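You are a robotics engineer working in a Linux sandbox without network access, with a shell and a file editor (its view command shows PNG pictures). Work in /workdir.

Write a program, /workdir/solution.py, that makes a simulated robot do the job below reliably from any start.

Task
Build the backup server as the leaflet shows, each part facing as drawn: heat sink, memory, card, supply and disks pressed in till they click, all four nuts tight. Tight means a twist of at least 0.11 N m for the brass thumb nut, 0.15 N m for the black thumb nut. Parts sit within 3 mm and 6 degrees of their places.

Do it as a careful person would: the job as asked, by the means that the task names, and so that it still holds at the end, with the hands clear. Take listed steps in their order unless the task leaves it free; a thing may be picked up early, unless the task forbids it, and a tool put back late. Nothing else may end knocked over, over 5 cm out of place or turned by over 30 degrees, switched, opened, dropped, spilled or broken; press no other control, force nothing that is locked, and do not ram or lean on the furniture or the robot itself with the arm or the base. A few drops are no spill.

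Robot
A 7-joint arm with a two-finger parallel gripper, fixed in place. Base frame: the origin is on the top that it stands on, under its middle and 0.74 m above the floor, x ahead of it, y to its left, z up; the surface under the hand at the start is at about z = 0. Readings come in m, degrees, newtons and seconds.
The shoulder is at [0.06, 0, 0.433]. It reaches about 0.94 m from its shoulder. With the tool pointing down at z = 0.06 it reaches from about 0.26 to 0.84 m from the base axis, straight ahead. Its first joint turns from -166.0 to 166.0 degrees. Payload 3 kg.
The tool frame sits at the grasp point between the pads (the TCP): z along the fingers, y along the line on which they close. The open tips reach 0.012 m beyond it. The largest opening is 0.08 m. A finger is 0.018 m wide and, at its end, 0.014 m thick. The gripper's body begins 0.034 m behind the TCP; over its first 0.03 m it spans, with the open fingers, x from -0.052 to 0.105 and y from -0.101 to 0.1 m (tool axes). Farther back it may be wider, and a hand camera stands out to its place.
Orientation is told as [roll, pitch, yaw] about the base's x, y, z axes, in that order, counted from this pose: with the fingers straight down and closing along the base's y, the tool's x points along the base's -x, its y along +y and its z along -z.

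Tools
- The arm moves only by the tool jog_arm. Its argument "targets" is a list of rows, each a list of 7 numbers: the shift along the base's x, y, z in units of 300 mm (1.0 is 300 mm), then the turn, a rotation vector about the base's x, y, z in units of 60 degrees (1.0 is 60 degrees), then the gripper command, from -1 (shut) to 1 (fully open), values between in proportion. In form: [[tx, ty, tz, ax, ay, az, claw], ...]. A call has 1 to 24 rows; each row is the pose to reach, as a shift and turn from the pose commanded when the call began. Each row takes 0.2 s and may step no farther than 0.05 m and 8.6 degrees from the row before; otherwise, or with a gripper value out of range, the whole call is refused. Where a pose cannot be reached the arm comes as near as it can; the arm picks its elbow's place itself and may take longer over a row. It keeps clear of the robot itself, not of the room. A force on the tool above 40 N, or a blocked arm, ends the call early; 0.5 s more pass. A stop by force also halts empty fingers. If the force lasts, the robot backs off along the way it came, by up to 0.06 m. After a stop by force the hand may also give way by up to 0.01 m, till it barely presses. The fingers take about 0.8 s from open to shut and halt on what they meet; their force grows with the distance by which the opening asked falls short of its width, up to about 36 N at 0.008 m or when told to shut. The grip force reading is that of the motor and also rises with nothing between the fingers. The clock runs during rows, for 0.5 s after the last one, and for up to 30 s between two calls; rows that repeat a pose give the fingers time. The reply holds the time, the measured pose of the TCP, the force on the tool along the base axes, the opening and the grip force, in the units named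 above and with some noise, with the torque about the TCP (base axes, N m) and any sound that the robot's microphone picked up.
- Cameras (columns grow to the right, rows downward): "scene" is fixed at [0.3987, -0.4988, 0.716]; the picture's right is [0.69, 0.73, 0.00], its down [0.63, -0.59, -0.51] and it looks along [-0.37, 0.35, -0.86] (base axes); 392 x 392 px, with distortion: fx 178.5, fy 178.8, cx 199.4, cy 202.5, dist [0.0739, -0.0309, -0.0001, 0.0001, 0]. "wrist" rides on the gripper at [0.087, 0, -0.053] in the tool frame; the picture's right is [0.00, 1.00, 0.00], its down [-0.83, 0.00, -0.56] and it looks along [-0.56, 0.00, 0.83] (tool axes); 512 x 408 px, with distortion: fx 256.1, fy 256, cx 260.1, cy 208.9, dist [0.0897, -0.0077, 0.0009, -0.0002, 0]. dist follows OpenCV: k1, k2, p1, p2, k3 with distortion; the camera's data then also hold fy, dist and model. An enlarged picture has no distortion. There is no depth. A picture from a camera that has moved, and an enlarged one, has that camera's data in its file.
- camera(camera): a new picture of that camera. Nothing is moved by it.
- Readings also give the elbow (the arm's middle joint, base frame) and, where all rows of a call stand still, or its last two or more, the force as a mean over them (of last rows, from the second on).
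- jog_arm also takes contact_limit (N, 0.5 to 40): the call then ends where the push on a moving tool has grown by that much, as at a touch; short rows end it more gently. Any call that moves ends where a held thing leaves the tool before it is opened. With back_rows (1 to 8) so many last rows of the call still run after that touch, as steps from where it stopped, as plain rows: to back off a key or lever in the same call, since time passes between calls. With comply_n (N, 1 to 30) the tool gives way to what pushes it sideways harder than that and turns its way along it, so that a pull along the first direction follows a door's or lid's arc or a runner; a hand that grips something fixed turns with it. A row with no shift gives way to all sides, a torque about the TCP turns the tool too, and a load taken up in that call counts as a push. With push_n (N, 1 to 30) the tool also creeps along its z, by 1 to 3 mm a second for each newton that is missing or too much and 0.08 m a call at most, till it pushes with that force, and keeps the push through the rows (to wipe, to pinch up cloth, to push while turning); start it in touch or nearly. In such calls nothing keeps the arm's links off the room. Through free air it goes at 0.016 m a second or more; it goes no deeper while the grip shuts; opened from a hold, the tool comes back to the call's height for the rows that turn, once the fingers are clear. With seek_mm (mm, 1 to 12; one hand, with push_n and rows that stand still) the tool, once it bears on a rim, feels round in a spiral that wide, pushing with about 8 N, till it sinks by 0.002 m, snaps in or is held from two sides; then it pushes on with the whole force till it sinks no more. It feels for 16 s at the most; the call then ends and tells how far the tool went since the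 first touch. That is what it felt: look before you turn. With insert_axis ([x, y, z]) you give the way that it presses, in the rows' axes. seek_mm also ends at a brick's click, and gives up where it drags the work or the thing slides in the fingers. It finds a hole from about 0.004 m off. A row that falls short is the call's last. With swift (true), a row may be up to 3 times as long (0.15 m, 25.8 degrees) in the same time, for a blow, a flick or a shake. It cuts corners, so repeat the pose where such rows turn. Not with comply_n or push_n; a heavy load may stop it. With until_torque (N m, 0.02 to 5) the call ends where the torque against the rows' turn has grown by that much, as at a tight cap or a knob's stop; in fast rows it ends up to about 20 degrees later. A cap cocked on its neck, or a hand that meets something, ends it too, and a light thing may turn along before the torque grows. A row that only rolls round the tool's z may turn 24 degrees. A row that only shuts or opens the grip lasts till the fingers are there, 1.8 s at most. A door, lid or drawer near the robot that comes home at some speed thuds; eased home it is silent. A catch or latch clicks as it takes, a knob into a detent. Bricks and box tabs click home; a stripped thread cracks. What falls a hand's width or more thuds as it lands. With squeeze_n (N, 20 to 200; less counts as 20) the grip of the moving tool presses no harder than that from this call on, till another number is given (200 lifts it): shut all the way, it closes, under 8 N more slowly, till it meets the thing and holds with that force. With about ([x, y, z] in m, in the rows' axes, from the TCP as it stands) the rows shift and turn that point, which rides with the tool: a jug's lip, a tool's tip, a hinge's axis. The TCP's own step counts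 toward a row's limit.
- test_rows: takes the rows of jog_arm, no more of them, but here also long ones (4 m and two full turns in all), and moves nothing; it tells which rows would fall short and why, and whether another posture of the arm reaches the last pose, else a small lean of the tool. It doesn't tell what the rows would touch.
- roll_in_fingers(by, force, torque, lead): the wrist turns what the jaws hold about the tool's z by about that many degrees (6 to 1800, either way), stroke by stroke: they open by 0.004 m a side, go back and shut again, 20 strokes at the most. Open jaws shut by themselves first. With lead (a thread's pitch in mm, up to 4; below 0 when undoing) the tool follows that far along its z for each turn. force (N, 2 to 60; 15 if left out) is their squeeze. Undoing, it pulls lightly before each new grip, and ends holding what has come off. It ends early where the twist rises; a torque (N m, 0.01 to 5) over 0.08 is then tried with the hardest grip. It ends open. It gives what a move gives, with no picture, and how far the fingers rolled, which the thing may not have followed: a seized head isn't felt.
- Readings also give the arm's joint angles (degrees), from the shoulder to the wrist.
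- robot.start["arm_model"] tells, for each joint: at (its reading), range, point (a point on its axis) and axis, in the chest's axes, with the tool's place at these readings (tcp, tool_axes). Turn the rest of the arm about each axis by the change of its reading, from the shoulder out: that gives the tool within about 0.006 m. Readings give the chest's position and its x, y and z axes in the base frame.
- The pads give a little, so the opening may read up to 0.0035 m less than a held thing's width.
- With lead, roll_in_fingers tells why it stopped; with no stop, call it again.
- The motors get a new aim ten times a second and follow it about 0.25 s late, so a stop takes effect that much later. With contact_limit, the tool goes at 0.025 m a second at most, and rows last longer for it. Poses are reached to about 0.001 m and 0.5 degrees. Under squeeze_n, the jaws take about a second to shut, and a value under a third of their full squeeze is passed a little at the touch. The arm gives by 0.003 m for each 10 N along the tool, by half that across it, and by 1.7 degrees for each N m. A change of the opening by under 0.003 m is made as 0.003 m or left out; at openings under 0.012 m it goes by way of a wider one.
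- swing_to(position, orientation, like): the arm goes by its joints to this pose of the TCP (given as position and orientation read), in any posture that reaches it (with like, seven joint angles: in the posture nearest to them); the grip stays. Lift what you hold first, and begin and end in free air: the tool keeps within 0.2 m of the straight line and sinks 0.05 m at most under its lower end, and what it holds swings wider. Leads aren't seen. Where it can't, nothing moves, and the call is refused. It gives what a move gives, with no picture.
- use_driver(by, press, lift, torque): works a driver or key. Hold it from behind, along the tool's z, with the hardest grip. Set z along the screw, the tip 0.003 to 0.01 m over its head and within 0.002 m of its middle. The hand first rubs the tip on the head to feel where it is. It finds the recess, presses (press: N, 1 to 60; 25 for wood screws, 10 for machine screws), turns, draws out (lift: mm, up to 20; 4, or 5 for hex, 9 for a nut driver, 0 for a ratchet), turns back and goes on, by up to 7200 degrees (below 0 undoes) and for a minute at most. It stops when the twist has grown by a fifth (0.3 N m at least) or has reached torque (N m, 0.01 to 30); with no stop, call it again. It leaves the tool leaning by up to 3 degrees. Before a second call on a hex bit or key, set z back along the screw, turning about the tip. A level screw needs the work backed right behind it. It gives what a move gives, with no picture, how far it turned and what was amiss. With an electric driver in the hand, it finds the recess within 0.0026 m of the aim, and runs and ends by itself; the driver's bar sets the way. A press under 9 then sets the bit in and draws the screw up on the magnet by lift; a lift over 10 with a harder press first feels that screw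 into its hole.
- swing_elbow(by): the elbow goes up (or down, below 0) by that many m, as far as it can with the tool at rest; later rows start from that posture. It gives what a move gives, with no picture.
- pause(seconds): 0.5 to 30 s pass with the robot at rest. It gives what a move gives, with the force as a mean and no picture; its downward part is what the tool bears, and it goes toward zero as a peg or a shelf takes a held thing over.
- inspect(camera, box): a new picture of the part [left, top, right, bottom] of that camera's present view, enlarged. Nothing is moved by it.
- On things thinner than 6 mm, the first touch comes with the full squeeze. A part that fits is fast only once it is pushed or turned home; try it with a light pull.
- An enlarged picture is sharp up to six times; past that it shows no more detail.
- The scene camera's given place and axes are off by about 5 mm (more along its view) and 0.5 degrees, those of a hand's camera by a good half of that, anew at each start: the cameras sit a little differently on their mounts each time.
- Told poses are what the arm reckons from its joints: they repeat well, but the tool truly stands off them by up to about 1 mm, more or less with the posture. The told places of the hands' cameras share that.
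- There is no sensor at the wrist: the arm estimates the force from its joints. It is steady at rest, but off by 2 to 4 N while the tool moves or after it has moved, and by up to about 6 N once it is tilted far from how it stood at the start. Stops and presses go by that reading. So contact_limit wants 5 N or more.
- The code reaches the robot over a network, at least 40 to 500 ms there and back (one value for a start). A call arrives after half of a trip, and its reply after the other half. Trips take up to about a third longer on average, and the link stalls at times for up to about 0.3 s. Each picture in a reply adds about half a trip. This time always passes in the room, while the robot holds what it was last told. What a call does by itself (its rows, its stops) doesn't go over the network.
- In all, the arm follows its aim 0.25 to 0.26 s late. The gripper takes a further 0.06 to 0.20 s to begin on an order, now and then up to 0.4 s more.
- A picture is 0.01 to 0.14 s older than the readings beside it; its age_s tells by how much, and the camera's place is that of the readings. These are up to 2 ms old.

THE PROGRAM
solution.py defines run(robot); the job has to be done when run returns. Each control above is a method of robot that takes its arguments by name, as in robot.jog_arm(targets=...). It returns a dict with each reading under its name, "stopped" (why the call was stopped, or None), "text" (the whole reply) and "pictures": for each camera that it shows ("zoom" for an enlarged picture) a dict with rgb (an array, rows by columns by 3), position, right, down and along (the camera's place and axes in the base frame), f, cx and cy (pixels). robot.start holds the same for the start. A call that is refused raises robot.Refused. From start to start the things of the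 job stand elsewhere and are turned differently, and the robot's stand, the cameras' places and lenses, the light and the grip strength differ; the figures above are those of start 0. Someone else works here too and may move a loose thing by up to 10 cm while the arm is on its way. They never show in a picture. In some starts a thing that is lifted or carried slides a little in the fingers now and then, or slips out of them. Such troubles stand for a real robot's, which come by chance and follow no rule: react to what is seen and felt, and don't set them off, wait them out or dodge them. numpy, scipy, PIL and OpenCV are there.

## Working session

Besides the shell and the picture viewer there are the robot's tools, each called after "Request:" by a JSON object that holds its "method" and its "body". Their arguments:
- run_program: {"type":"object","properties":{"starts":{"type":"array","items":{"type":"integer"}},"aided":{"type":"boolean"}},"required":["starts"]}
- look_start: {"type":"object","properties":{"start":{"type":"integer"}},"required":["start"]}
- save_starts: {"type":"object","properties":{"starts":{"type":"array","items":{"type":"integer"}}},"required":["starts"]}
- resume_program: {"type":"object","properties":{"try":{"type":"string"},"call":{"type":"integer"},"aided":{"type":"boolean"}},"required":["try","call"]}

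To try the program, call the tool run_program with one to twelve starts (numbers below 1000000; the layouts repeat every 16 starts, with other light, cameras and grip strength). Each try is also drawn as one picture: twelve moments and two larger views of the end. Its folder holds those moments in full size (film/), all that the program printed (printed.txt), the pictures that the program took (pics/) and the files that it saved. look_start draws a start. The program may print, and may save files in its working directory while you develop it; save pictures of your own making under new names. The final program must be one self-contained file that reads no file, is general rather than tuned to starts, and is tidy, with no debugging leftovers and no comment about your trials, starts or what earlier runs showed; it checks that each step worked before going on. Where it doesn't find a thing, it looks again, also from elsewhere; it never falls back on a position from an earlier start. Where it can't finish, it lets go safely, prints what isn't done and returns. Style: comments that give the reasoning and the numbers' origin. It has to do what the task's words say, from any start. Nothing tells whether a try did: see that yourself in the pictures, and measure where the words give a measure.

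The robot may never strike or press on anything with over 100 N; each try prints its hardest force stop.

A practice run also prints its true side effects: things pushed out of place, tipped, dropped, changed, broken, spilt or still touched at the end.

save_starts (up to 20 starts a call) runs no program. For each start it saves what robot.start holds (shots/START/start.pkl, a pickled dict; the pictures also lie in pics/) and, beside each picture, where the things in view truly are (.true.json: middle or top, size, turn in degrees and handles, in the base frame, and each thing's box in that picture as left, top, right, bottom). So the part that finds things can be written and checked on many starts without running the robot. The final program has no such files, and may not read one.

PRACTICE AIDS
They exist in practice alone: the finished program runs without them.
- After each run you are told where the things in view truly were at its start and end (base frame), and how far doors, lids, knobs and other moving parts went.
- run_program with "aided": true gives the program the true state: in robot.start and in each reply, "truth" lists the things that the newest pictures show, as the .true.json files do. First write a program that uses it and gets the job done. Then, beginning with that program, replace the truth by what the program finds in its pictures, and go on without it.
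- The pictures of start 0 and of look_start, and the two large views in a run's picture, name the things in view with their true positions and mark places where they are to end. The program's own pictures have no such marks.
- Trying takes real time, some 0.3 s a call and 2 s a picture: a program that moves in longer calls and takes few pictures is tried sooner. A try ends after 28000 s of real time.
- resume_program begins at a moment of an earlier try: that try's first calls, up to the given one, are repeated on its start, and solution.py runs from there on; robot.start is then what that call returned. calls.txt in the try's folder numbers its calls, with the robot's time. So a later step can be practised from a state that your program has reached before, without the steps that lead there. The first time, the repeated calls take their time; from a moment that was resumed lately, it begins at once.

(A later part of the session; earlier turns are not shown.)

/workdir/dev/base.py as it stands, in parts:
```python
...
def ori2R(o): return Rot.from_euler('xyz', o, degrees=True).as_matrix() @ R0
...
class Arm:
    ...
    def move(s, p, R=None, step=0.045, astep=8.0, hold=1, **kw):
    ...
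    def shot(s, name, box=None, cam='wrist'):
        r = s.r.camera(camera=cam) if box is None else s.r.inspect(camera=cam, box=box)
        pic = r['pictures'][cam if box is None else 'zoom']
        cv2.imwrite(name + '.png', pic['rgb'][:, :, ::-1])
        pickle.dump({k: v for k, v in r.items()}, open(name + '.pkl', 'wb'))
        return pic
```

Request:
{"method": "run_program", "body": {"starts": [1], "aided": true}}

```text
start 1: the program ran to its end; ended at 11 s after 14 calls; force stops 0; side effects: none; picture: runs/003_start1/film.png
truly, at the start (base frame, m): server chassis middle [0.32, -0.035, 0.065], turned -87.0 degrees; mainboard middle [0.365, 0.335, 0.02], turned -90.0 degrees; cooling fan middle [0.275, -0.255, 0.033], turned -90.0 degrees; cooling fan middle [0.275, -0.31, 0.033], turned -90.0 degrees; clamp bar middle [0.325, -0.468, 0.013], turned -90.0 degrees; brass thumb nut middle [0.111, 0.333, 0.009], turned -69.0 degrees; memory module middle [0.41, 0.195, 0.023], turned -90.0 degrees; memory module middle [0.36, 0.195, 0.023], turned -90.0 degrees; power supply middle [0.187, -0.298, 0.028], turned -90.0 degrees; hard disk middle [0.391, -0.275, 0.068], turned -90.0 degrees; hard disk middle [0.345, -0.275, 0.068], turned -90.0 degrees; hard disk middle [0.437, -0.275, 0.068], turned -90.0 degrees; hard disk middle [0.437, -0.38, 0.068], turned -90.0 degrees; hard disk middle [0.391, -0.38, 0.068], turned -90.0 degrees; hard disk middle [0.345, -0.38, 0.068], turned -90.0 degrees; black thumb nut middle [0.246, -0.429, 0.017], turned -148.0 degrees
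truly, at the end (base frame, m): server chassis middle [0.32, -0.035, 0.065], turned -87.0 degrees; mainboard middle [0.365, 0.335, 0.02], turned -90.0 degrees; cooling fan middle [0.275, -0.255, 0.033], turned -90.0 degrees; cooling fan middle [0.275, -0.31, 0.033], turned -90.0 degrees; clamp bar middle [0.325, -0.468, 0.013], turned -90.0 degrees; brass thumb nut middle [0.111, 0.333, 0.009], turned -69.0 degrees; memory module middle [0.41, 0.195, 0.023], turned -90.0 degrees; memory module middle [0.36, 0.195, 0.023], turned -90.0 degrees; network card middle [0.295, 0.195, 0.031], turned -90.0 degrees; power supply middle [0.187, -0.298, 0.028], turned -90.0 degrees; hard disk middle [0.391, -0.275, 0.068], turned -90.0 degrees; hard disk middle [0.345, -0.275, 0.068], turned -90.0 degrees; hard disk middle [0.437, -0.275, 0.068], turned -90.0 degrees; hard disk middle [0.437, -0.38, 0.068], turned -90.0 degrees; hard disk middle [0.391, -0.38, 0.068], turned -90.0 degrees; hard disk middle [0.345, -0.38, 0.068], turned -90.0 degrees
rce: 0.0
joint angles: [24.5, 21.7, -33.9, 120.2, 9.9, 61.8, -15.7]
elbow: [0.243, 0.033, 0.701]
joints allow a turn about the tool's z of: [160.0, -200.0]
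chest position: [-0.0, -0.0, 0.4329]
chest axes: [[1.0, 0.0, 0.0], [0.0, 1.0, 0.0], [0.0, 0.0, 1.0]] ['stopped', 'text', 'time_s', 'position', 'orientation', 'ft_force', 'wrist_torque', 'width', 'grasp_force', 'joint angles', 'elbow', "joints allow a turn about the tool's z of", 'chest position', 'chest axes', 'truth', 'pictures'] None
time_s: 9.1
position: [0.5595, 0.1199, 0.2503]
orientation: [-0.1, 19.9, -0.1]
ft_force: [1.0, -2.8, -0.7]
wrist_torque: [0.45, -0.08, -0.05]
width: 0.08
grasp_force: 0.0
joint angles: [37.1, 21.1, -25.9, 118.6, 14.4, 62.8, 2.3]
elbow: [0.228, 0.0821, 0.701]
joints allow a turn about the tool's z of: [140.0, -220.0]
chest position: [-0.0, -0.0, 0.4329]
chest axes: [[1.0, 0.0001, 0.0], [-0.0001, 1.0, 0.0], [0.0, 0.0, 1.0]] ['stopped', 'text', 'time_s', 'position', 'orientation', 'ft_force', 'wrist_torque', 'width', 'grasp_force', 'joint angles', 'elbow', "joints allow a turn about the tool's z of", 'chest position', 'chest axes', 'truth', 'pictures'] None
{'position': array([0.4968, 0.1209, 0.331 ]), 'right': array([ 4.5e-03,  1.0e+00, -5.0e-04]), 'down': array([ 0.9686, -0.0042,  0.2487]), 'along': array([ 0.2487, -0.0016, -0.9686]), 'f': 780.1, 'cx': 476.8, 'cy': 327.0, 'age_s': 0.028, 'rgb': (410, 512, 3)}
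{'position': array([0.4968, 0.1208, 0.331 ]), 'right': array([ 4.5e-03,  1.0e+00, -5.0e-04]), 'down': array([ 0.9686, -0.0042,  0.2486]), 'along': array([ 0.2486, -0.0016, -0.9686]), 'f': 1564.7, 'cx': 953.4, 'cy': 651.8, 'age_s': 0.031, 'rgb': (410, 512, 3)}
{'position': array([0.4968, 0.1208, 0.331 ]), 'right': array([ 4.5e-03,  1.0e+00, -6.0e-04]), 'down': array([ 0.9686, -0.0041,  0.2486]), 'along': array([ 0.2486, -0.0016, -0.9686]), 'f': 269.7, 'cx': 259.3, 'cy': 209.6, 'age_s': 0.024, 'rgb': (410, 512, 3)}
{'position': array([0.4968, 0.1208, 0.331 ]), 'right': array([ 4.5e-03,  1.0e+00, -6.0e-04]), 'down': array([ 0.9686, -0.0041,  0.2486]), 'along': array([ 0.2486, -0.0016, -0.9686]), 'f': 451.1, 'cx': 272.3, 'cy': 349.5, 'age_s': 0.041, 'rgb': (410, 512, 3)}
{'position': array([0.4968, 0.1208, 0.331 ]), 'right': array([ 4.4e-03,  1.0e+00, -6.0e-04]), 'down': array([ 0.9686, -0.0041,  0.2486]), 'along': array([ 0.2486, -0.0017, -0.9686]), 'f': 1067.9, 'cx': 702.1, 'cy': 445.8, 'age_s': 0.034, 'rgb': (410, 512, 3)}
4.17 times; it has an f, cx and cy of its own
```

```bash
cd /workdir; ls -R runs/003_start1 | head -80; cat runs/003_start1/calls.txt | cut -c1-200
```

```text
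runs/003_start1:
calls.txt
film
film.png
leaf0.pkl
leaf0.png
leaf1.pkl
leaf1.png
leaf2.pkl
leaf2.png
leaf3.pkl
leaf3.png
pics
printed.txt
solution.py
z0.pkl
z0.png
z1.pkl
z1.png
z2.pkl
z2.png
z3.pkl
z3.png
z4.pkl
z4.png

runs/003_start1/film:
00_0s.png
01_0s.png
02_0s.png
03_7s.png
04_7s.png
05_7s.png
06_7s.png
07_7s.png
08_7s.png
09_11s.png
10_11s.png
11_11s.png

runs/003_start1/pics:
000_scene.json
000_scene.png
000_wrist.json
000_wrist.png
002_wrist.json
002_wrist.png
004_wrist.json
004_wrist.png
007_wrist.json
007_wrist.png
009_wrist.json
009_wrist.png
010_zoom.json
010_zoom.png
011_zoom.json
011_zoom.png
012_zoom.json
012_zoom.png
013_zoom.json
013_zoom.png
014_zoom.json
014_zoom.png
015_zoom.json
015_zoom.png
1 2.6 s jog_arm
2 2.7 s camera
3 4.8 s jog_arm
4 5.0 s camera
5 6.9 s jog_arm
6 7.1 s camera
7 9.1 s jog_arm
8 9.2 s camera
9 9.5 s inspect
10 9.8 s inspect
11 10.0 s inspect
12 10.4 s inspect
13 10.6 s inspect
14 10.9 s inspect
```

View /workdir/runs/003_start1/film.png

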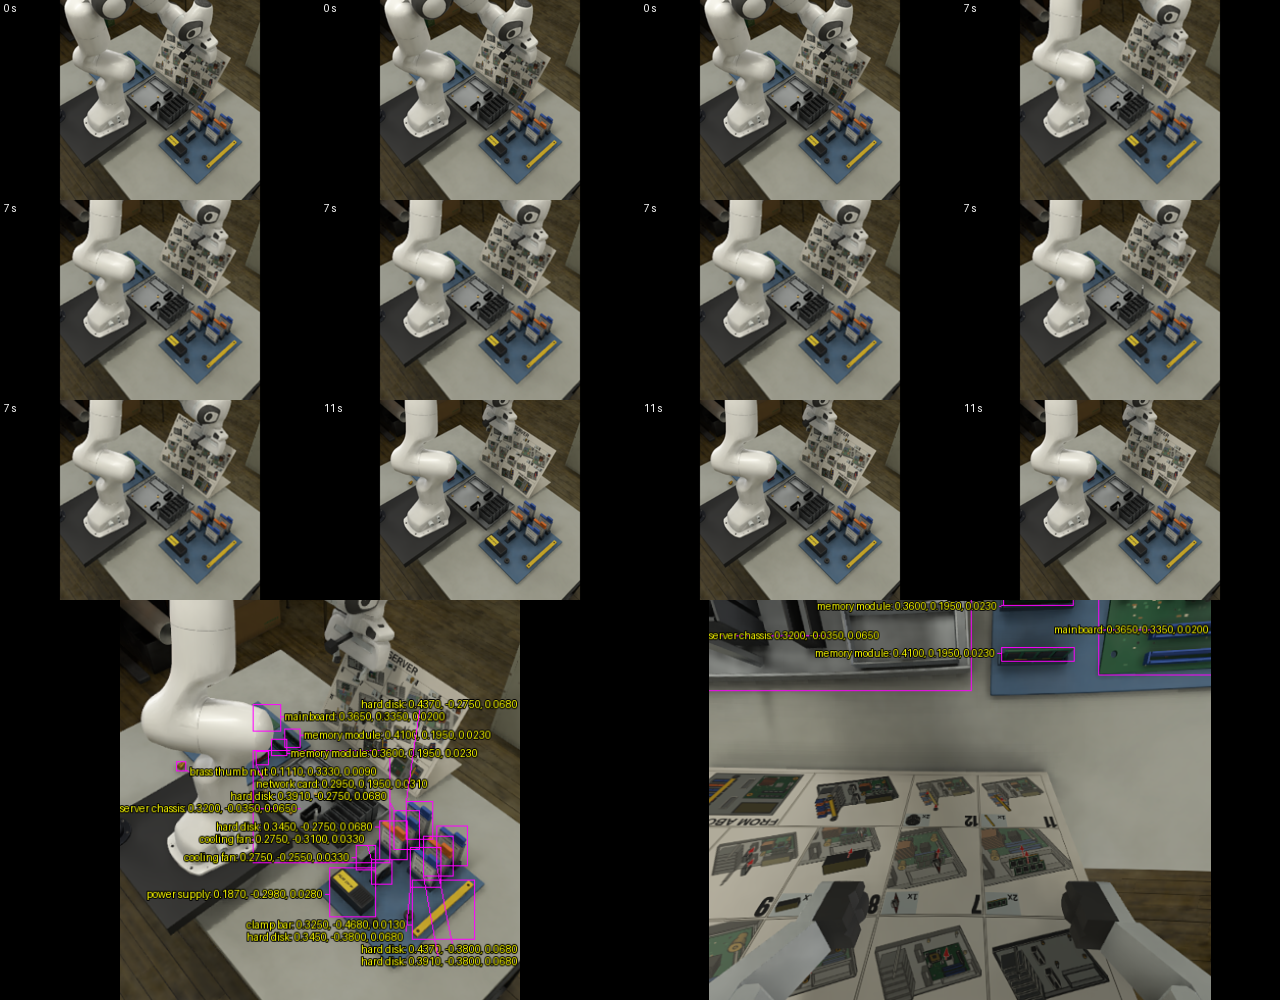

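```bash
cd /workdir; cat > dev/mont.py <<'EOF'
import sys
from PIL import Image, ImageDraw
def mont(files, out, cols=3, scale=1.0, rot=0):
    ims=[Image.open(f).convert('RGB') for f in files]
    if rot: ims=[i.rotate(rot,expand=True) for i in ims]
    w=int(max(i.width for i in ims)*scale); h=int(max(i.height for i in ims)*scale)
    rows=(len(ims)+cols-1)//cols
    W=Image.new('RGB',(w*cols,h*rows))
    for k,(i,f) in enumerate(zip(ims,files)):
        i=i.resize((int(i.width*scale),int(i.height*scale)),Image.LANCZOS)
        ImageDraw.Draw(i).text((3,3),f.split('/')[-1],fill=(255,255,0))
        W.paste(i,(w*(k%cols),h*(k//cols)))
    W.save(out)
if __name__=='__main__':
    out,cols,scale,rot=sys.argv[1],int(sys.argv[2]),float(sys.argv[3]),int(sys.argv[4])
    mont(sys.argv[5:],out,cols,scale,rot)
EOF
python3 dev/mont.py pics/m.png 3 1 0 runs/003_start1/leaf?.png runs/003_start1/z[0-4].png
```

```text
(no output)
```

View /workdir/pics/m.png

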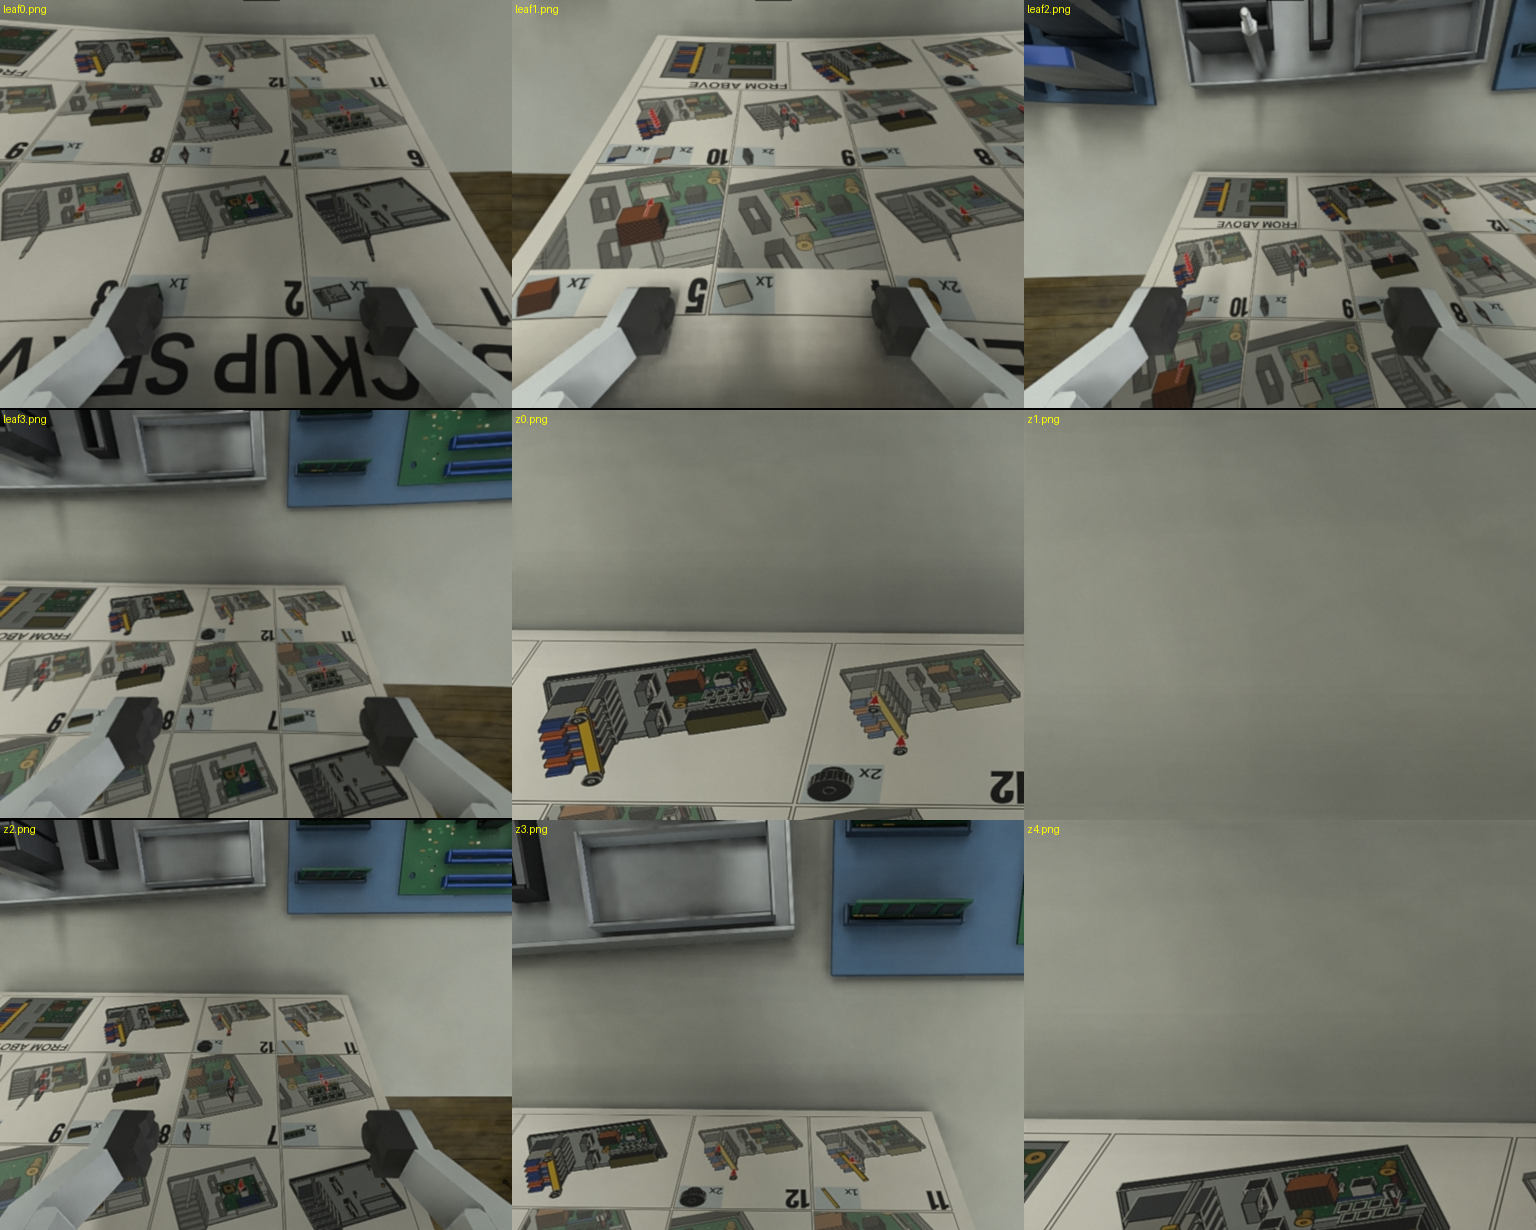

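```bash
cd /workdir; cat > dev/geo.py <<'EOF'
import numpy as np, cv2, pickle
def load(f):
    r=pickle.load(open(f,'rb')); p=r['pictures']; return p.get('zoom') or p.get('wrist') or p['scene']
def K(p): return np.array([[p['f'],0,p['cx']],[0,p.get('fy',p['f']),p['cy']],[0,0,1.]])
def D(p): return np.array(p.get('dist',np.zeros(5)),float)
def Rc(p): return np.array([p['right'],p['down'],p['along']],float)
def rays(p,uv):
    uv=np.asarray(uv,float).reshape(-1,1,2)
    n=cv2.undistortPoints(uv,K(p),D(p)).reshape(-1,2)
    d=np.c_[n,np.ones(len(n))]@Rc(p); return d/np.linalg.norm(d,axis=1)[:,None]
def proj(p,X):
    X=np.asarray(X,float).reshape(-1,3); c=(X-p['position'])@Rc(p).T
    return cv2.projectPoints(c,np.zeros(3),np.zeros(3),K(p),D(p))[0].reshape(-1,2)
def onz(p,uv,z):
    d=rays(p,uv); return p['position']+d*((z-p['position'][2])/d[:,2])[:,None]
def tri(ps,uvs):
    A=np.zeros((3,3));b=np.zeros(3)
    for p,uv in zip(ps,uvs):
        d=rays(p,uv)[0];M=np.eye(3)-np.outer(d,d);A+=M;b+=M@p['position']
    X=np.linalg.solve(A,b)
    return X,max(np.linalg.norm(np.cross(X-p['position'],rays(p,uv)[0])) for p,uv in zip(ps,uvs))
EOF
cd dev; python3 -c "
from geo import *
a=load('../runs/003_start1/leaf2.pkl');b=load('../runs/003_start1/leaf1.pkl');c=load('../runs/003_start1/leaf3.pkl');d=load('../runs/003_start1/leaf0.pkl')
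S=cv2.SIFT_create()
P=[]
for p,q in [(a,b),(a,c),(c,d),(b,d)]:
    k1,d1=S.detectAndCompute(p['rgb'],None);k2,d2=S.detectAndCompute(q['rgb'],None)
    for m,n in cv2.BFMatcher().knnMatch(d1,d2,k=2):
        if m.distance<0.75*n.distance:
            try: X,e=tri([p,q],[k1[m.queryIdx].pt,k2[m.trainIdx].pt])
            except: continue
            if e<0.001 and 0.5<X[0]<1 and 0<X[2]<0.4: P.append(X)
P=np.array(P);print(len(P))
for it in range(5):
    c0=P.mean(0);n=np.linalg.svd(P-c0)[2][2];e=(P-c0)@n;P=P[abs(e)<2*e.std()]
print(c0,n,e.std())
for p,uv in [(a,(170,172)),(c,(346,176)),(d,(260,405)),(d,(300,320))]:
    r=rays(p,uv)[0];t=(c0-p['position'])@n/(r@n);print(p['position']+t*r)
"
```

```text
79
[ 0.61133236 -0.05731761  0.08675284] [ 0.67140523  0.05641598 -0.73893996] 0.0024107756364878637
[ 0.53238912 -0.19268774  0.00468941]
[0.53401714 0.21784264 0.03751148]
[0.75638546 0.11980665 0.23207188]
[0.72965192 0.14140449 0.20943056]
```

```bash
cd /workdir; cat >> dev/base.py <<'EOF'
CAM_T = np.array([0.0865, 0, -0.055])
def look_pose(target, dist, tilt, yaw):
    """camera at dist from target, view axis tilted `tilt` deg from straight down (towards hand's forward)"""
    R = ori2R([0, 34.2 - tilt, yaw])
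    along = R @ np.array([-0.562, 0, 0.827])
    cam = np.asarray(target) - along * dist
    return cam - R @ CAM_T, R
EOF
cat dev/base.py > solution.py; cat >> solution.py <<'EOF'
def run(robot):
    a = Arm(robot)
    k=0
    for row,(x,z) in enumerate([(0.685,0.16),(0.62,0.095),(0.56,0.035)]):
        for col,y in enumerate([0.175,0.093,0.011,-0.071,-0.153]):
            p,R=look_pose([x,y,z],0.25,45,0)
            a.move(p,R)
            a.shot(f'p{row}{col}',[260-60,209-48,260+60,209+48])
    p,R=look_pose([0.63,0.01,0.105],0.33,45,0); a.move(p,R); a.shot('whole')
    for nm,t in [('ch',[0.32,-0.035,0.02]),('ml',[0.29,0.29,0.01]),('mr',[0.30,-0.35,0.02])]:
        p,R=look_pose(t,0.33,0,0); a.move(p,R); a.shot(nm)
        for i in range(3):
            for j in range(3):
                a.shot(f'{nm}{i}{j}',[110+100*j,89+80*i,210+100*j,169+80*i])
EOF
```

```text
(no output)
```

Request:
{"method": "run_program", "body": {"starts": [1], "aided": true}}

```text
start 1: the program ran to its end; ended at 45 s after 65 calls; force stops 0; side effects: none; picture: runs/004_start1/film.png
truly, at the start (base frame, m): server chassis middle [0.32, -0.035, 0.065], turned -87.0 degrees; mainboard middle [0.365, 0.335, 0.02], turned -90.0 degrees; cooling fan middle [0.275, -0.255, 0.033], turned -90.0 degrees; cooling fan middle [0.275, -0.31, 0.033], turned -90.0 degrees; clamp bar middle [0.325, -0.468, 0.013], turned -90.0 degrees; brass thumb nut middle [0.111, 0.333, 0.009], turned -69.0 degrees; memory module middle [0.41, 0.195, 0.023], turned -90.0 degrees; memory module middle [0.36, 0.195, 0.023], turned -90.0 degrees; power supply middle [0.187, -0.298, 0.028], turned -90.0 degrees; hard disk middle [0.391, -0.275, 0.068], turned -90.0 degrees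; hard disk middle [0.345, -0.275, 0.068], turned -90.0 degrees; hard disk middle [0.437, -0.275, 0.068], turned -90.0 degrees; hard disk middle [0.437, -0.38, 0.068], turned -90.0 degrees; hard disk middle [0.391, -0.38, 0.068], turned -90.0 degrees; hard disk middle [0.345, -0.38, 0.068], turned -90.0 degrees; black thumb nut middle [0.246, -0.429, 0.017], turned -148.0 degrees
truly, at the end (base frame, m): server chassis middle [0.32, -0.035, 0.065], turned -87.0 degrees; mainboard middle [0.365, 0.335, 0.02], turned -90.0 degrees; cooling fan middle [0.275, -0.255, 0.033], turned -90.0 degrees; cooling fan middle [0.275, -0.31, 0.033], turned -90.0 degrees; clamp bar middle [0.325, -0.468, 0.013], turned -90.0 degrees; brass thumb nut middle [0.111, 0.333, 0.009], turned -69.0 degrees; memory module middle [0.41, 0.195, 0.023], turned -90.0 degrees; memory module middle [0.36, 0.195, 0.023], turned -90.0 degrees; network card middle [0.295, 0.195, 0.031], turned -90.0 degrees; power supply middle [0.187, -0.298, 0.028], turned -90.0 degrees; hard disk middle [0.391, -0.275, 0.068], turned -90.0 degrees; hard disk middle [0.345, -0.275, 0.068], turned -90.0 degrees; hard disk middle [0.437, -0.275, 0.068], turned -90.0 degrees; hard disk middle [0.437, -0.38, 0.068], turned -90.0 degrees; hard disk middle [0.391, -0.38, 0.068], turned -90.0 degrees; hard disk middle [0.345, -0.38, 0.068], turned -90.0 degrees
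```

```bash
cd /workdir; python3 dev/mont.py pics/m.png 3 1.2 180 runs/004_start1/p0?.png runs/004_start1/whole.png; python3 dev/mont.py pics/m2.png 3 1.2 180 runs/004_start1/p1?.png;python3 dev/mont.py pics/m3.png 3 1.2 180 runs/004_start1/p2?.png
```

```text
(no output)
```

View /workdir/pics/m.png

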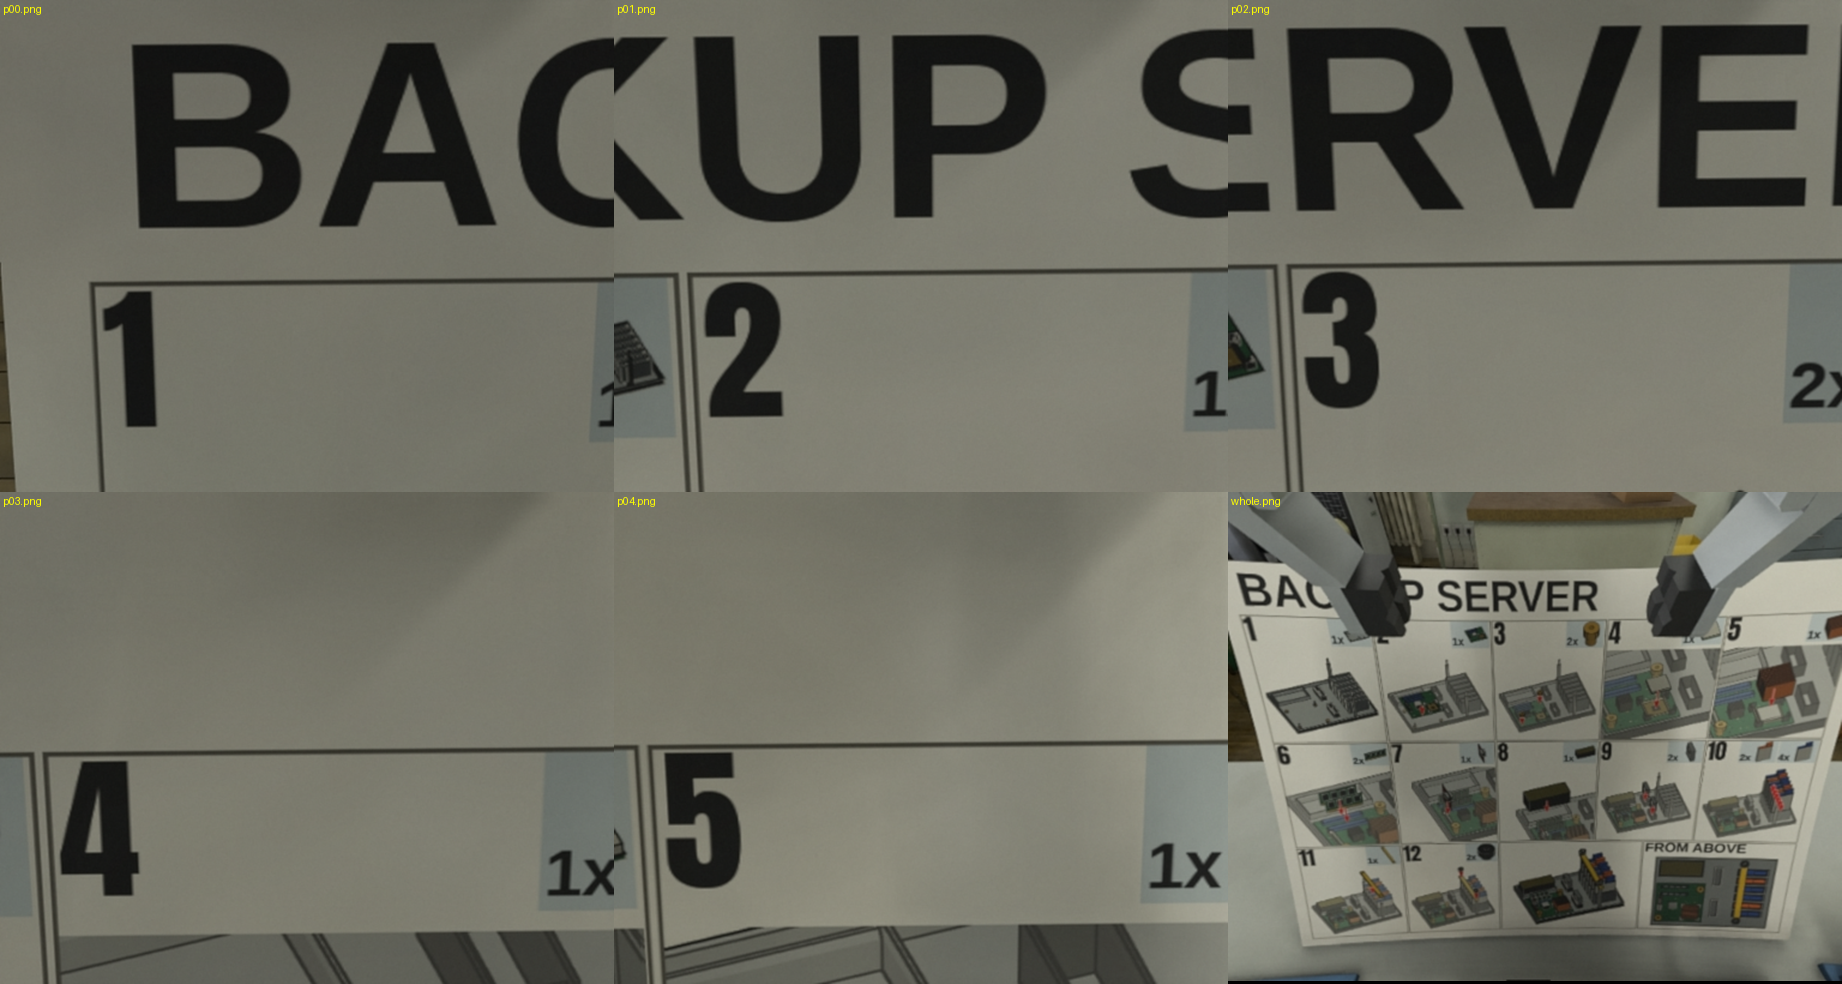

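View /workdir/pics/m2.png

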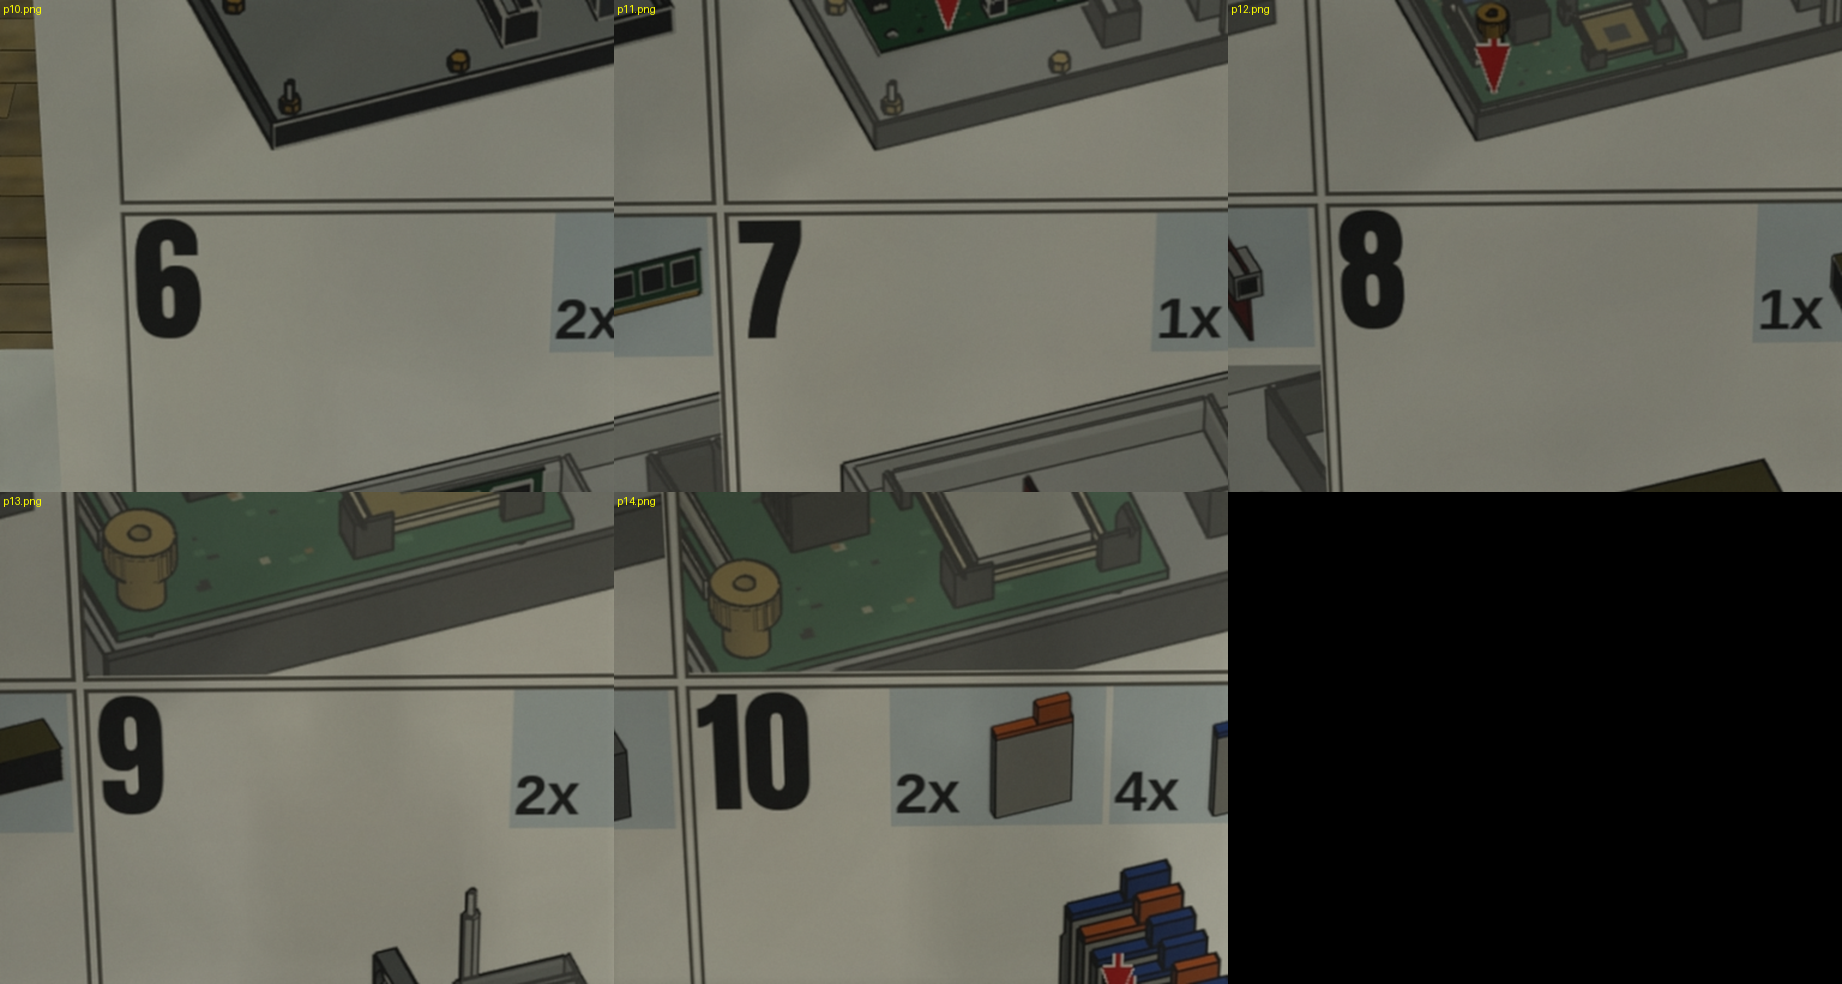

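View /workdir/pics/m3.png

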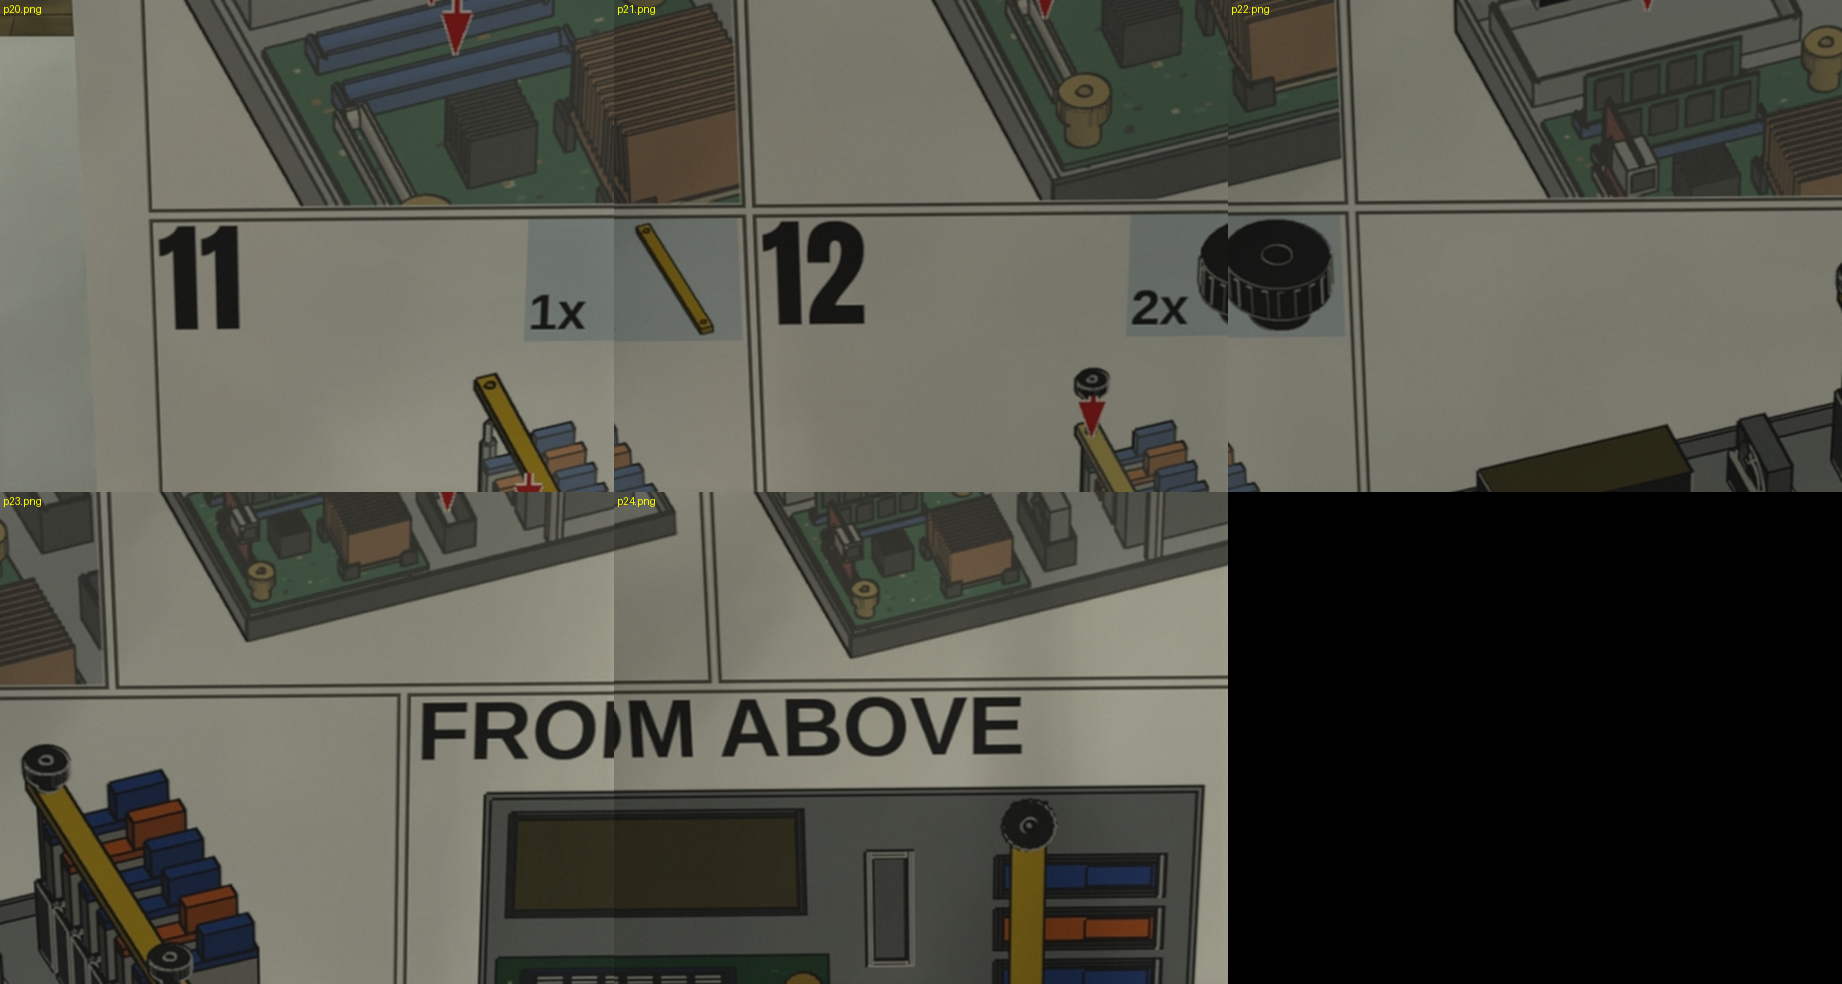

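```bash
cd /workdir; cat dev/base.py > solution.py; cat >> solution.py <<'EOF'
def run(robot):
    a = Arm(robot)
    p,R=look_pose([0.63,0.01,0.105],0.33,45,0); a.move(p,R); a.shot('whole')
    C=[(1320,695),(1437,695),(1548,695),(1660,695),(1775,695),(1335,800),(1445,800),(1548,800),(1650,800),(1755,800),(1350,895),(1452,895),(1570,892),(1715,892)]
    for k,(X,Y) in enumerate(C):
        u=512-(X-1228)/1.2; v=408-(Y-492)/1.2
        w=55 if k>11 else 50
        a.shot(f'pan{k+1:02d}',[int(u-w),int(v-w*.8),int(u+w),int(v+w*.8)])
EOF
```

```text
(no output)
```

Request:
{"method": "run_program", "body": {"starts": [1]}}

```text
start 1: the program ran to its end; ended at 5 s after 16 calls; force stops 0; side effects: none; picture: runs/005_start1/film.png
truly, at the start (base frame, m): server chassis middle [0.32, -0.035, 0.065], turned -87.0 degrees; mainboard middle [0.365, 0.335, 0.02], turned -90.0 degrees; cooling fan middle [0.275, -0.255, 0.033], turned -90.0 degrees; cooling fan middle [0.275, -0.31, 0.033], turned -90.0 degrees; clamp bar middle [0.325, -0.468, 0.013], turned -90.0 degrees; brass thumb nut middle [0.111, 0.333, 0.009], turned -69.0 degrees; memory module middle [0.41, 0.195, 0.023], turned -90.0 degrees; memory module middle [0.36, 0.195, 0.023], turned -90.0 degrees; power supply middle [0.187, -0.298, 0.028], turned -90.0 degrees; hard disk middle [0.391, -0.275, 0.068], turned -90.0 degrees; hard disk middle [0.345, -0.275, 0.068], turned -90.0 degrees; hard disk middle [0.437, -0.275, 0.068], turned -90.0 degrees; hard disk middle [0.437, -0.38, 0.068], turned -90.0 degrees; hard disk middle [0.391, -0.38, 0.068], turned -90.0 degrees; hard disk middle [0.345, -0.38, 0.068], turned -90.0 degrees; black thumb nut middle [0.246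, -0.429, 0.017], turned -148.0 degrees
truly, at the end (base frame, m): server chassis middle [0.32, -0.035, 0.065], turned -87.0 degrees; mainboard middle [0.365, 0.335, 0.02], turned -90.0 degrees; cooling fan middle [0.275, -0.255, 0.033], turned -90.0 degrees; cooling fan middle [0.275, -0.31, 0.033], turned -90.0 degrees; clamp bar middle [0.325, -0.468, 0.013], turned -90.0 degrees; brass thumb nut middle [0.111, 0.333, 0.009], turned -69.0 degrees; memory module middle [0.41, 0.195, 0.023], turned -90.0 degrees; memory module middle [0.36, 0.195, 0.023], turned -90.0 degrees; network card middle [0.295, 0.195, 0.031], turned -90.0 degrees; power supply middle [0.187, -0.298, 0.028], turned -90.0 degrees; hard disk middle [0.391, -0.275, 0.068], turned -90.0 degrees; hard disk middle [0.345, -0.275, 0.068], turned -90.0 degrees; hard disk middle [0.437, -0.275, 0.068], turned -90.0 degrees; hard disk middle [0.437, -0.38, 0.068], turned -90.0 degrees; hard disk middle [0.391, -0.38, 0.068], turned -90.0 degrees; hard disk middle [0.345, -0.38, 0.068], turned -90.0 degrees
```

```bash
cd /workdir; d=$(ls -d runs/*|tail -1); python3 dev/mont.py pics/m.png 3 1.15 180 $d/pan0[1-9].png; python3 dev/mont.py pics/m2.png 3 1.3 180 $d/pan1?.png
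```

```text
(no output)
```

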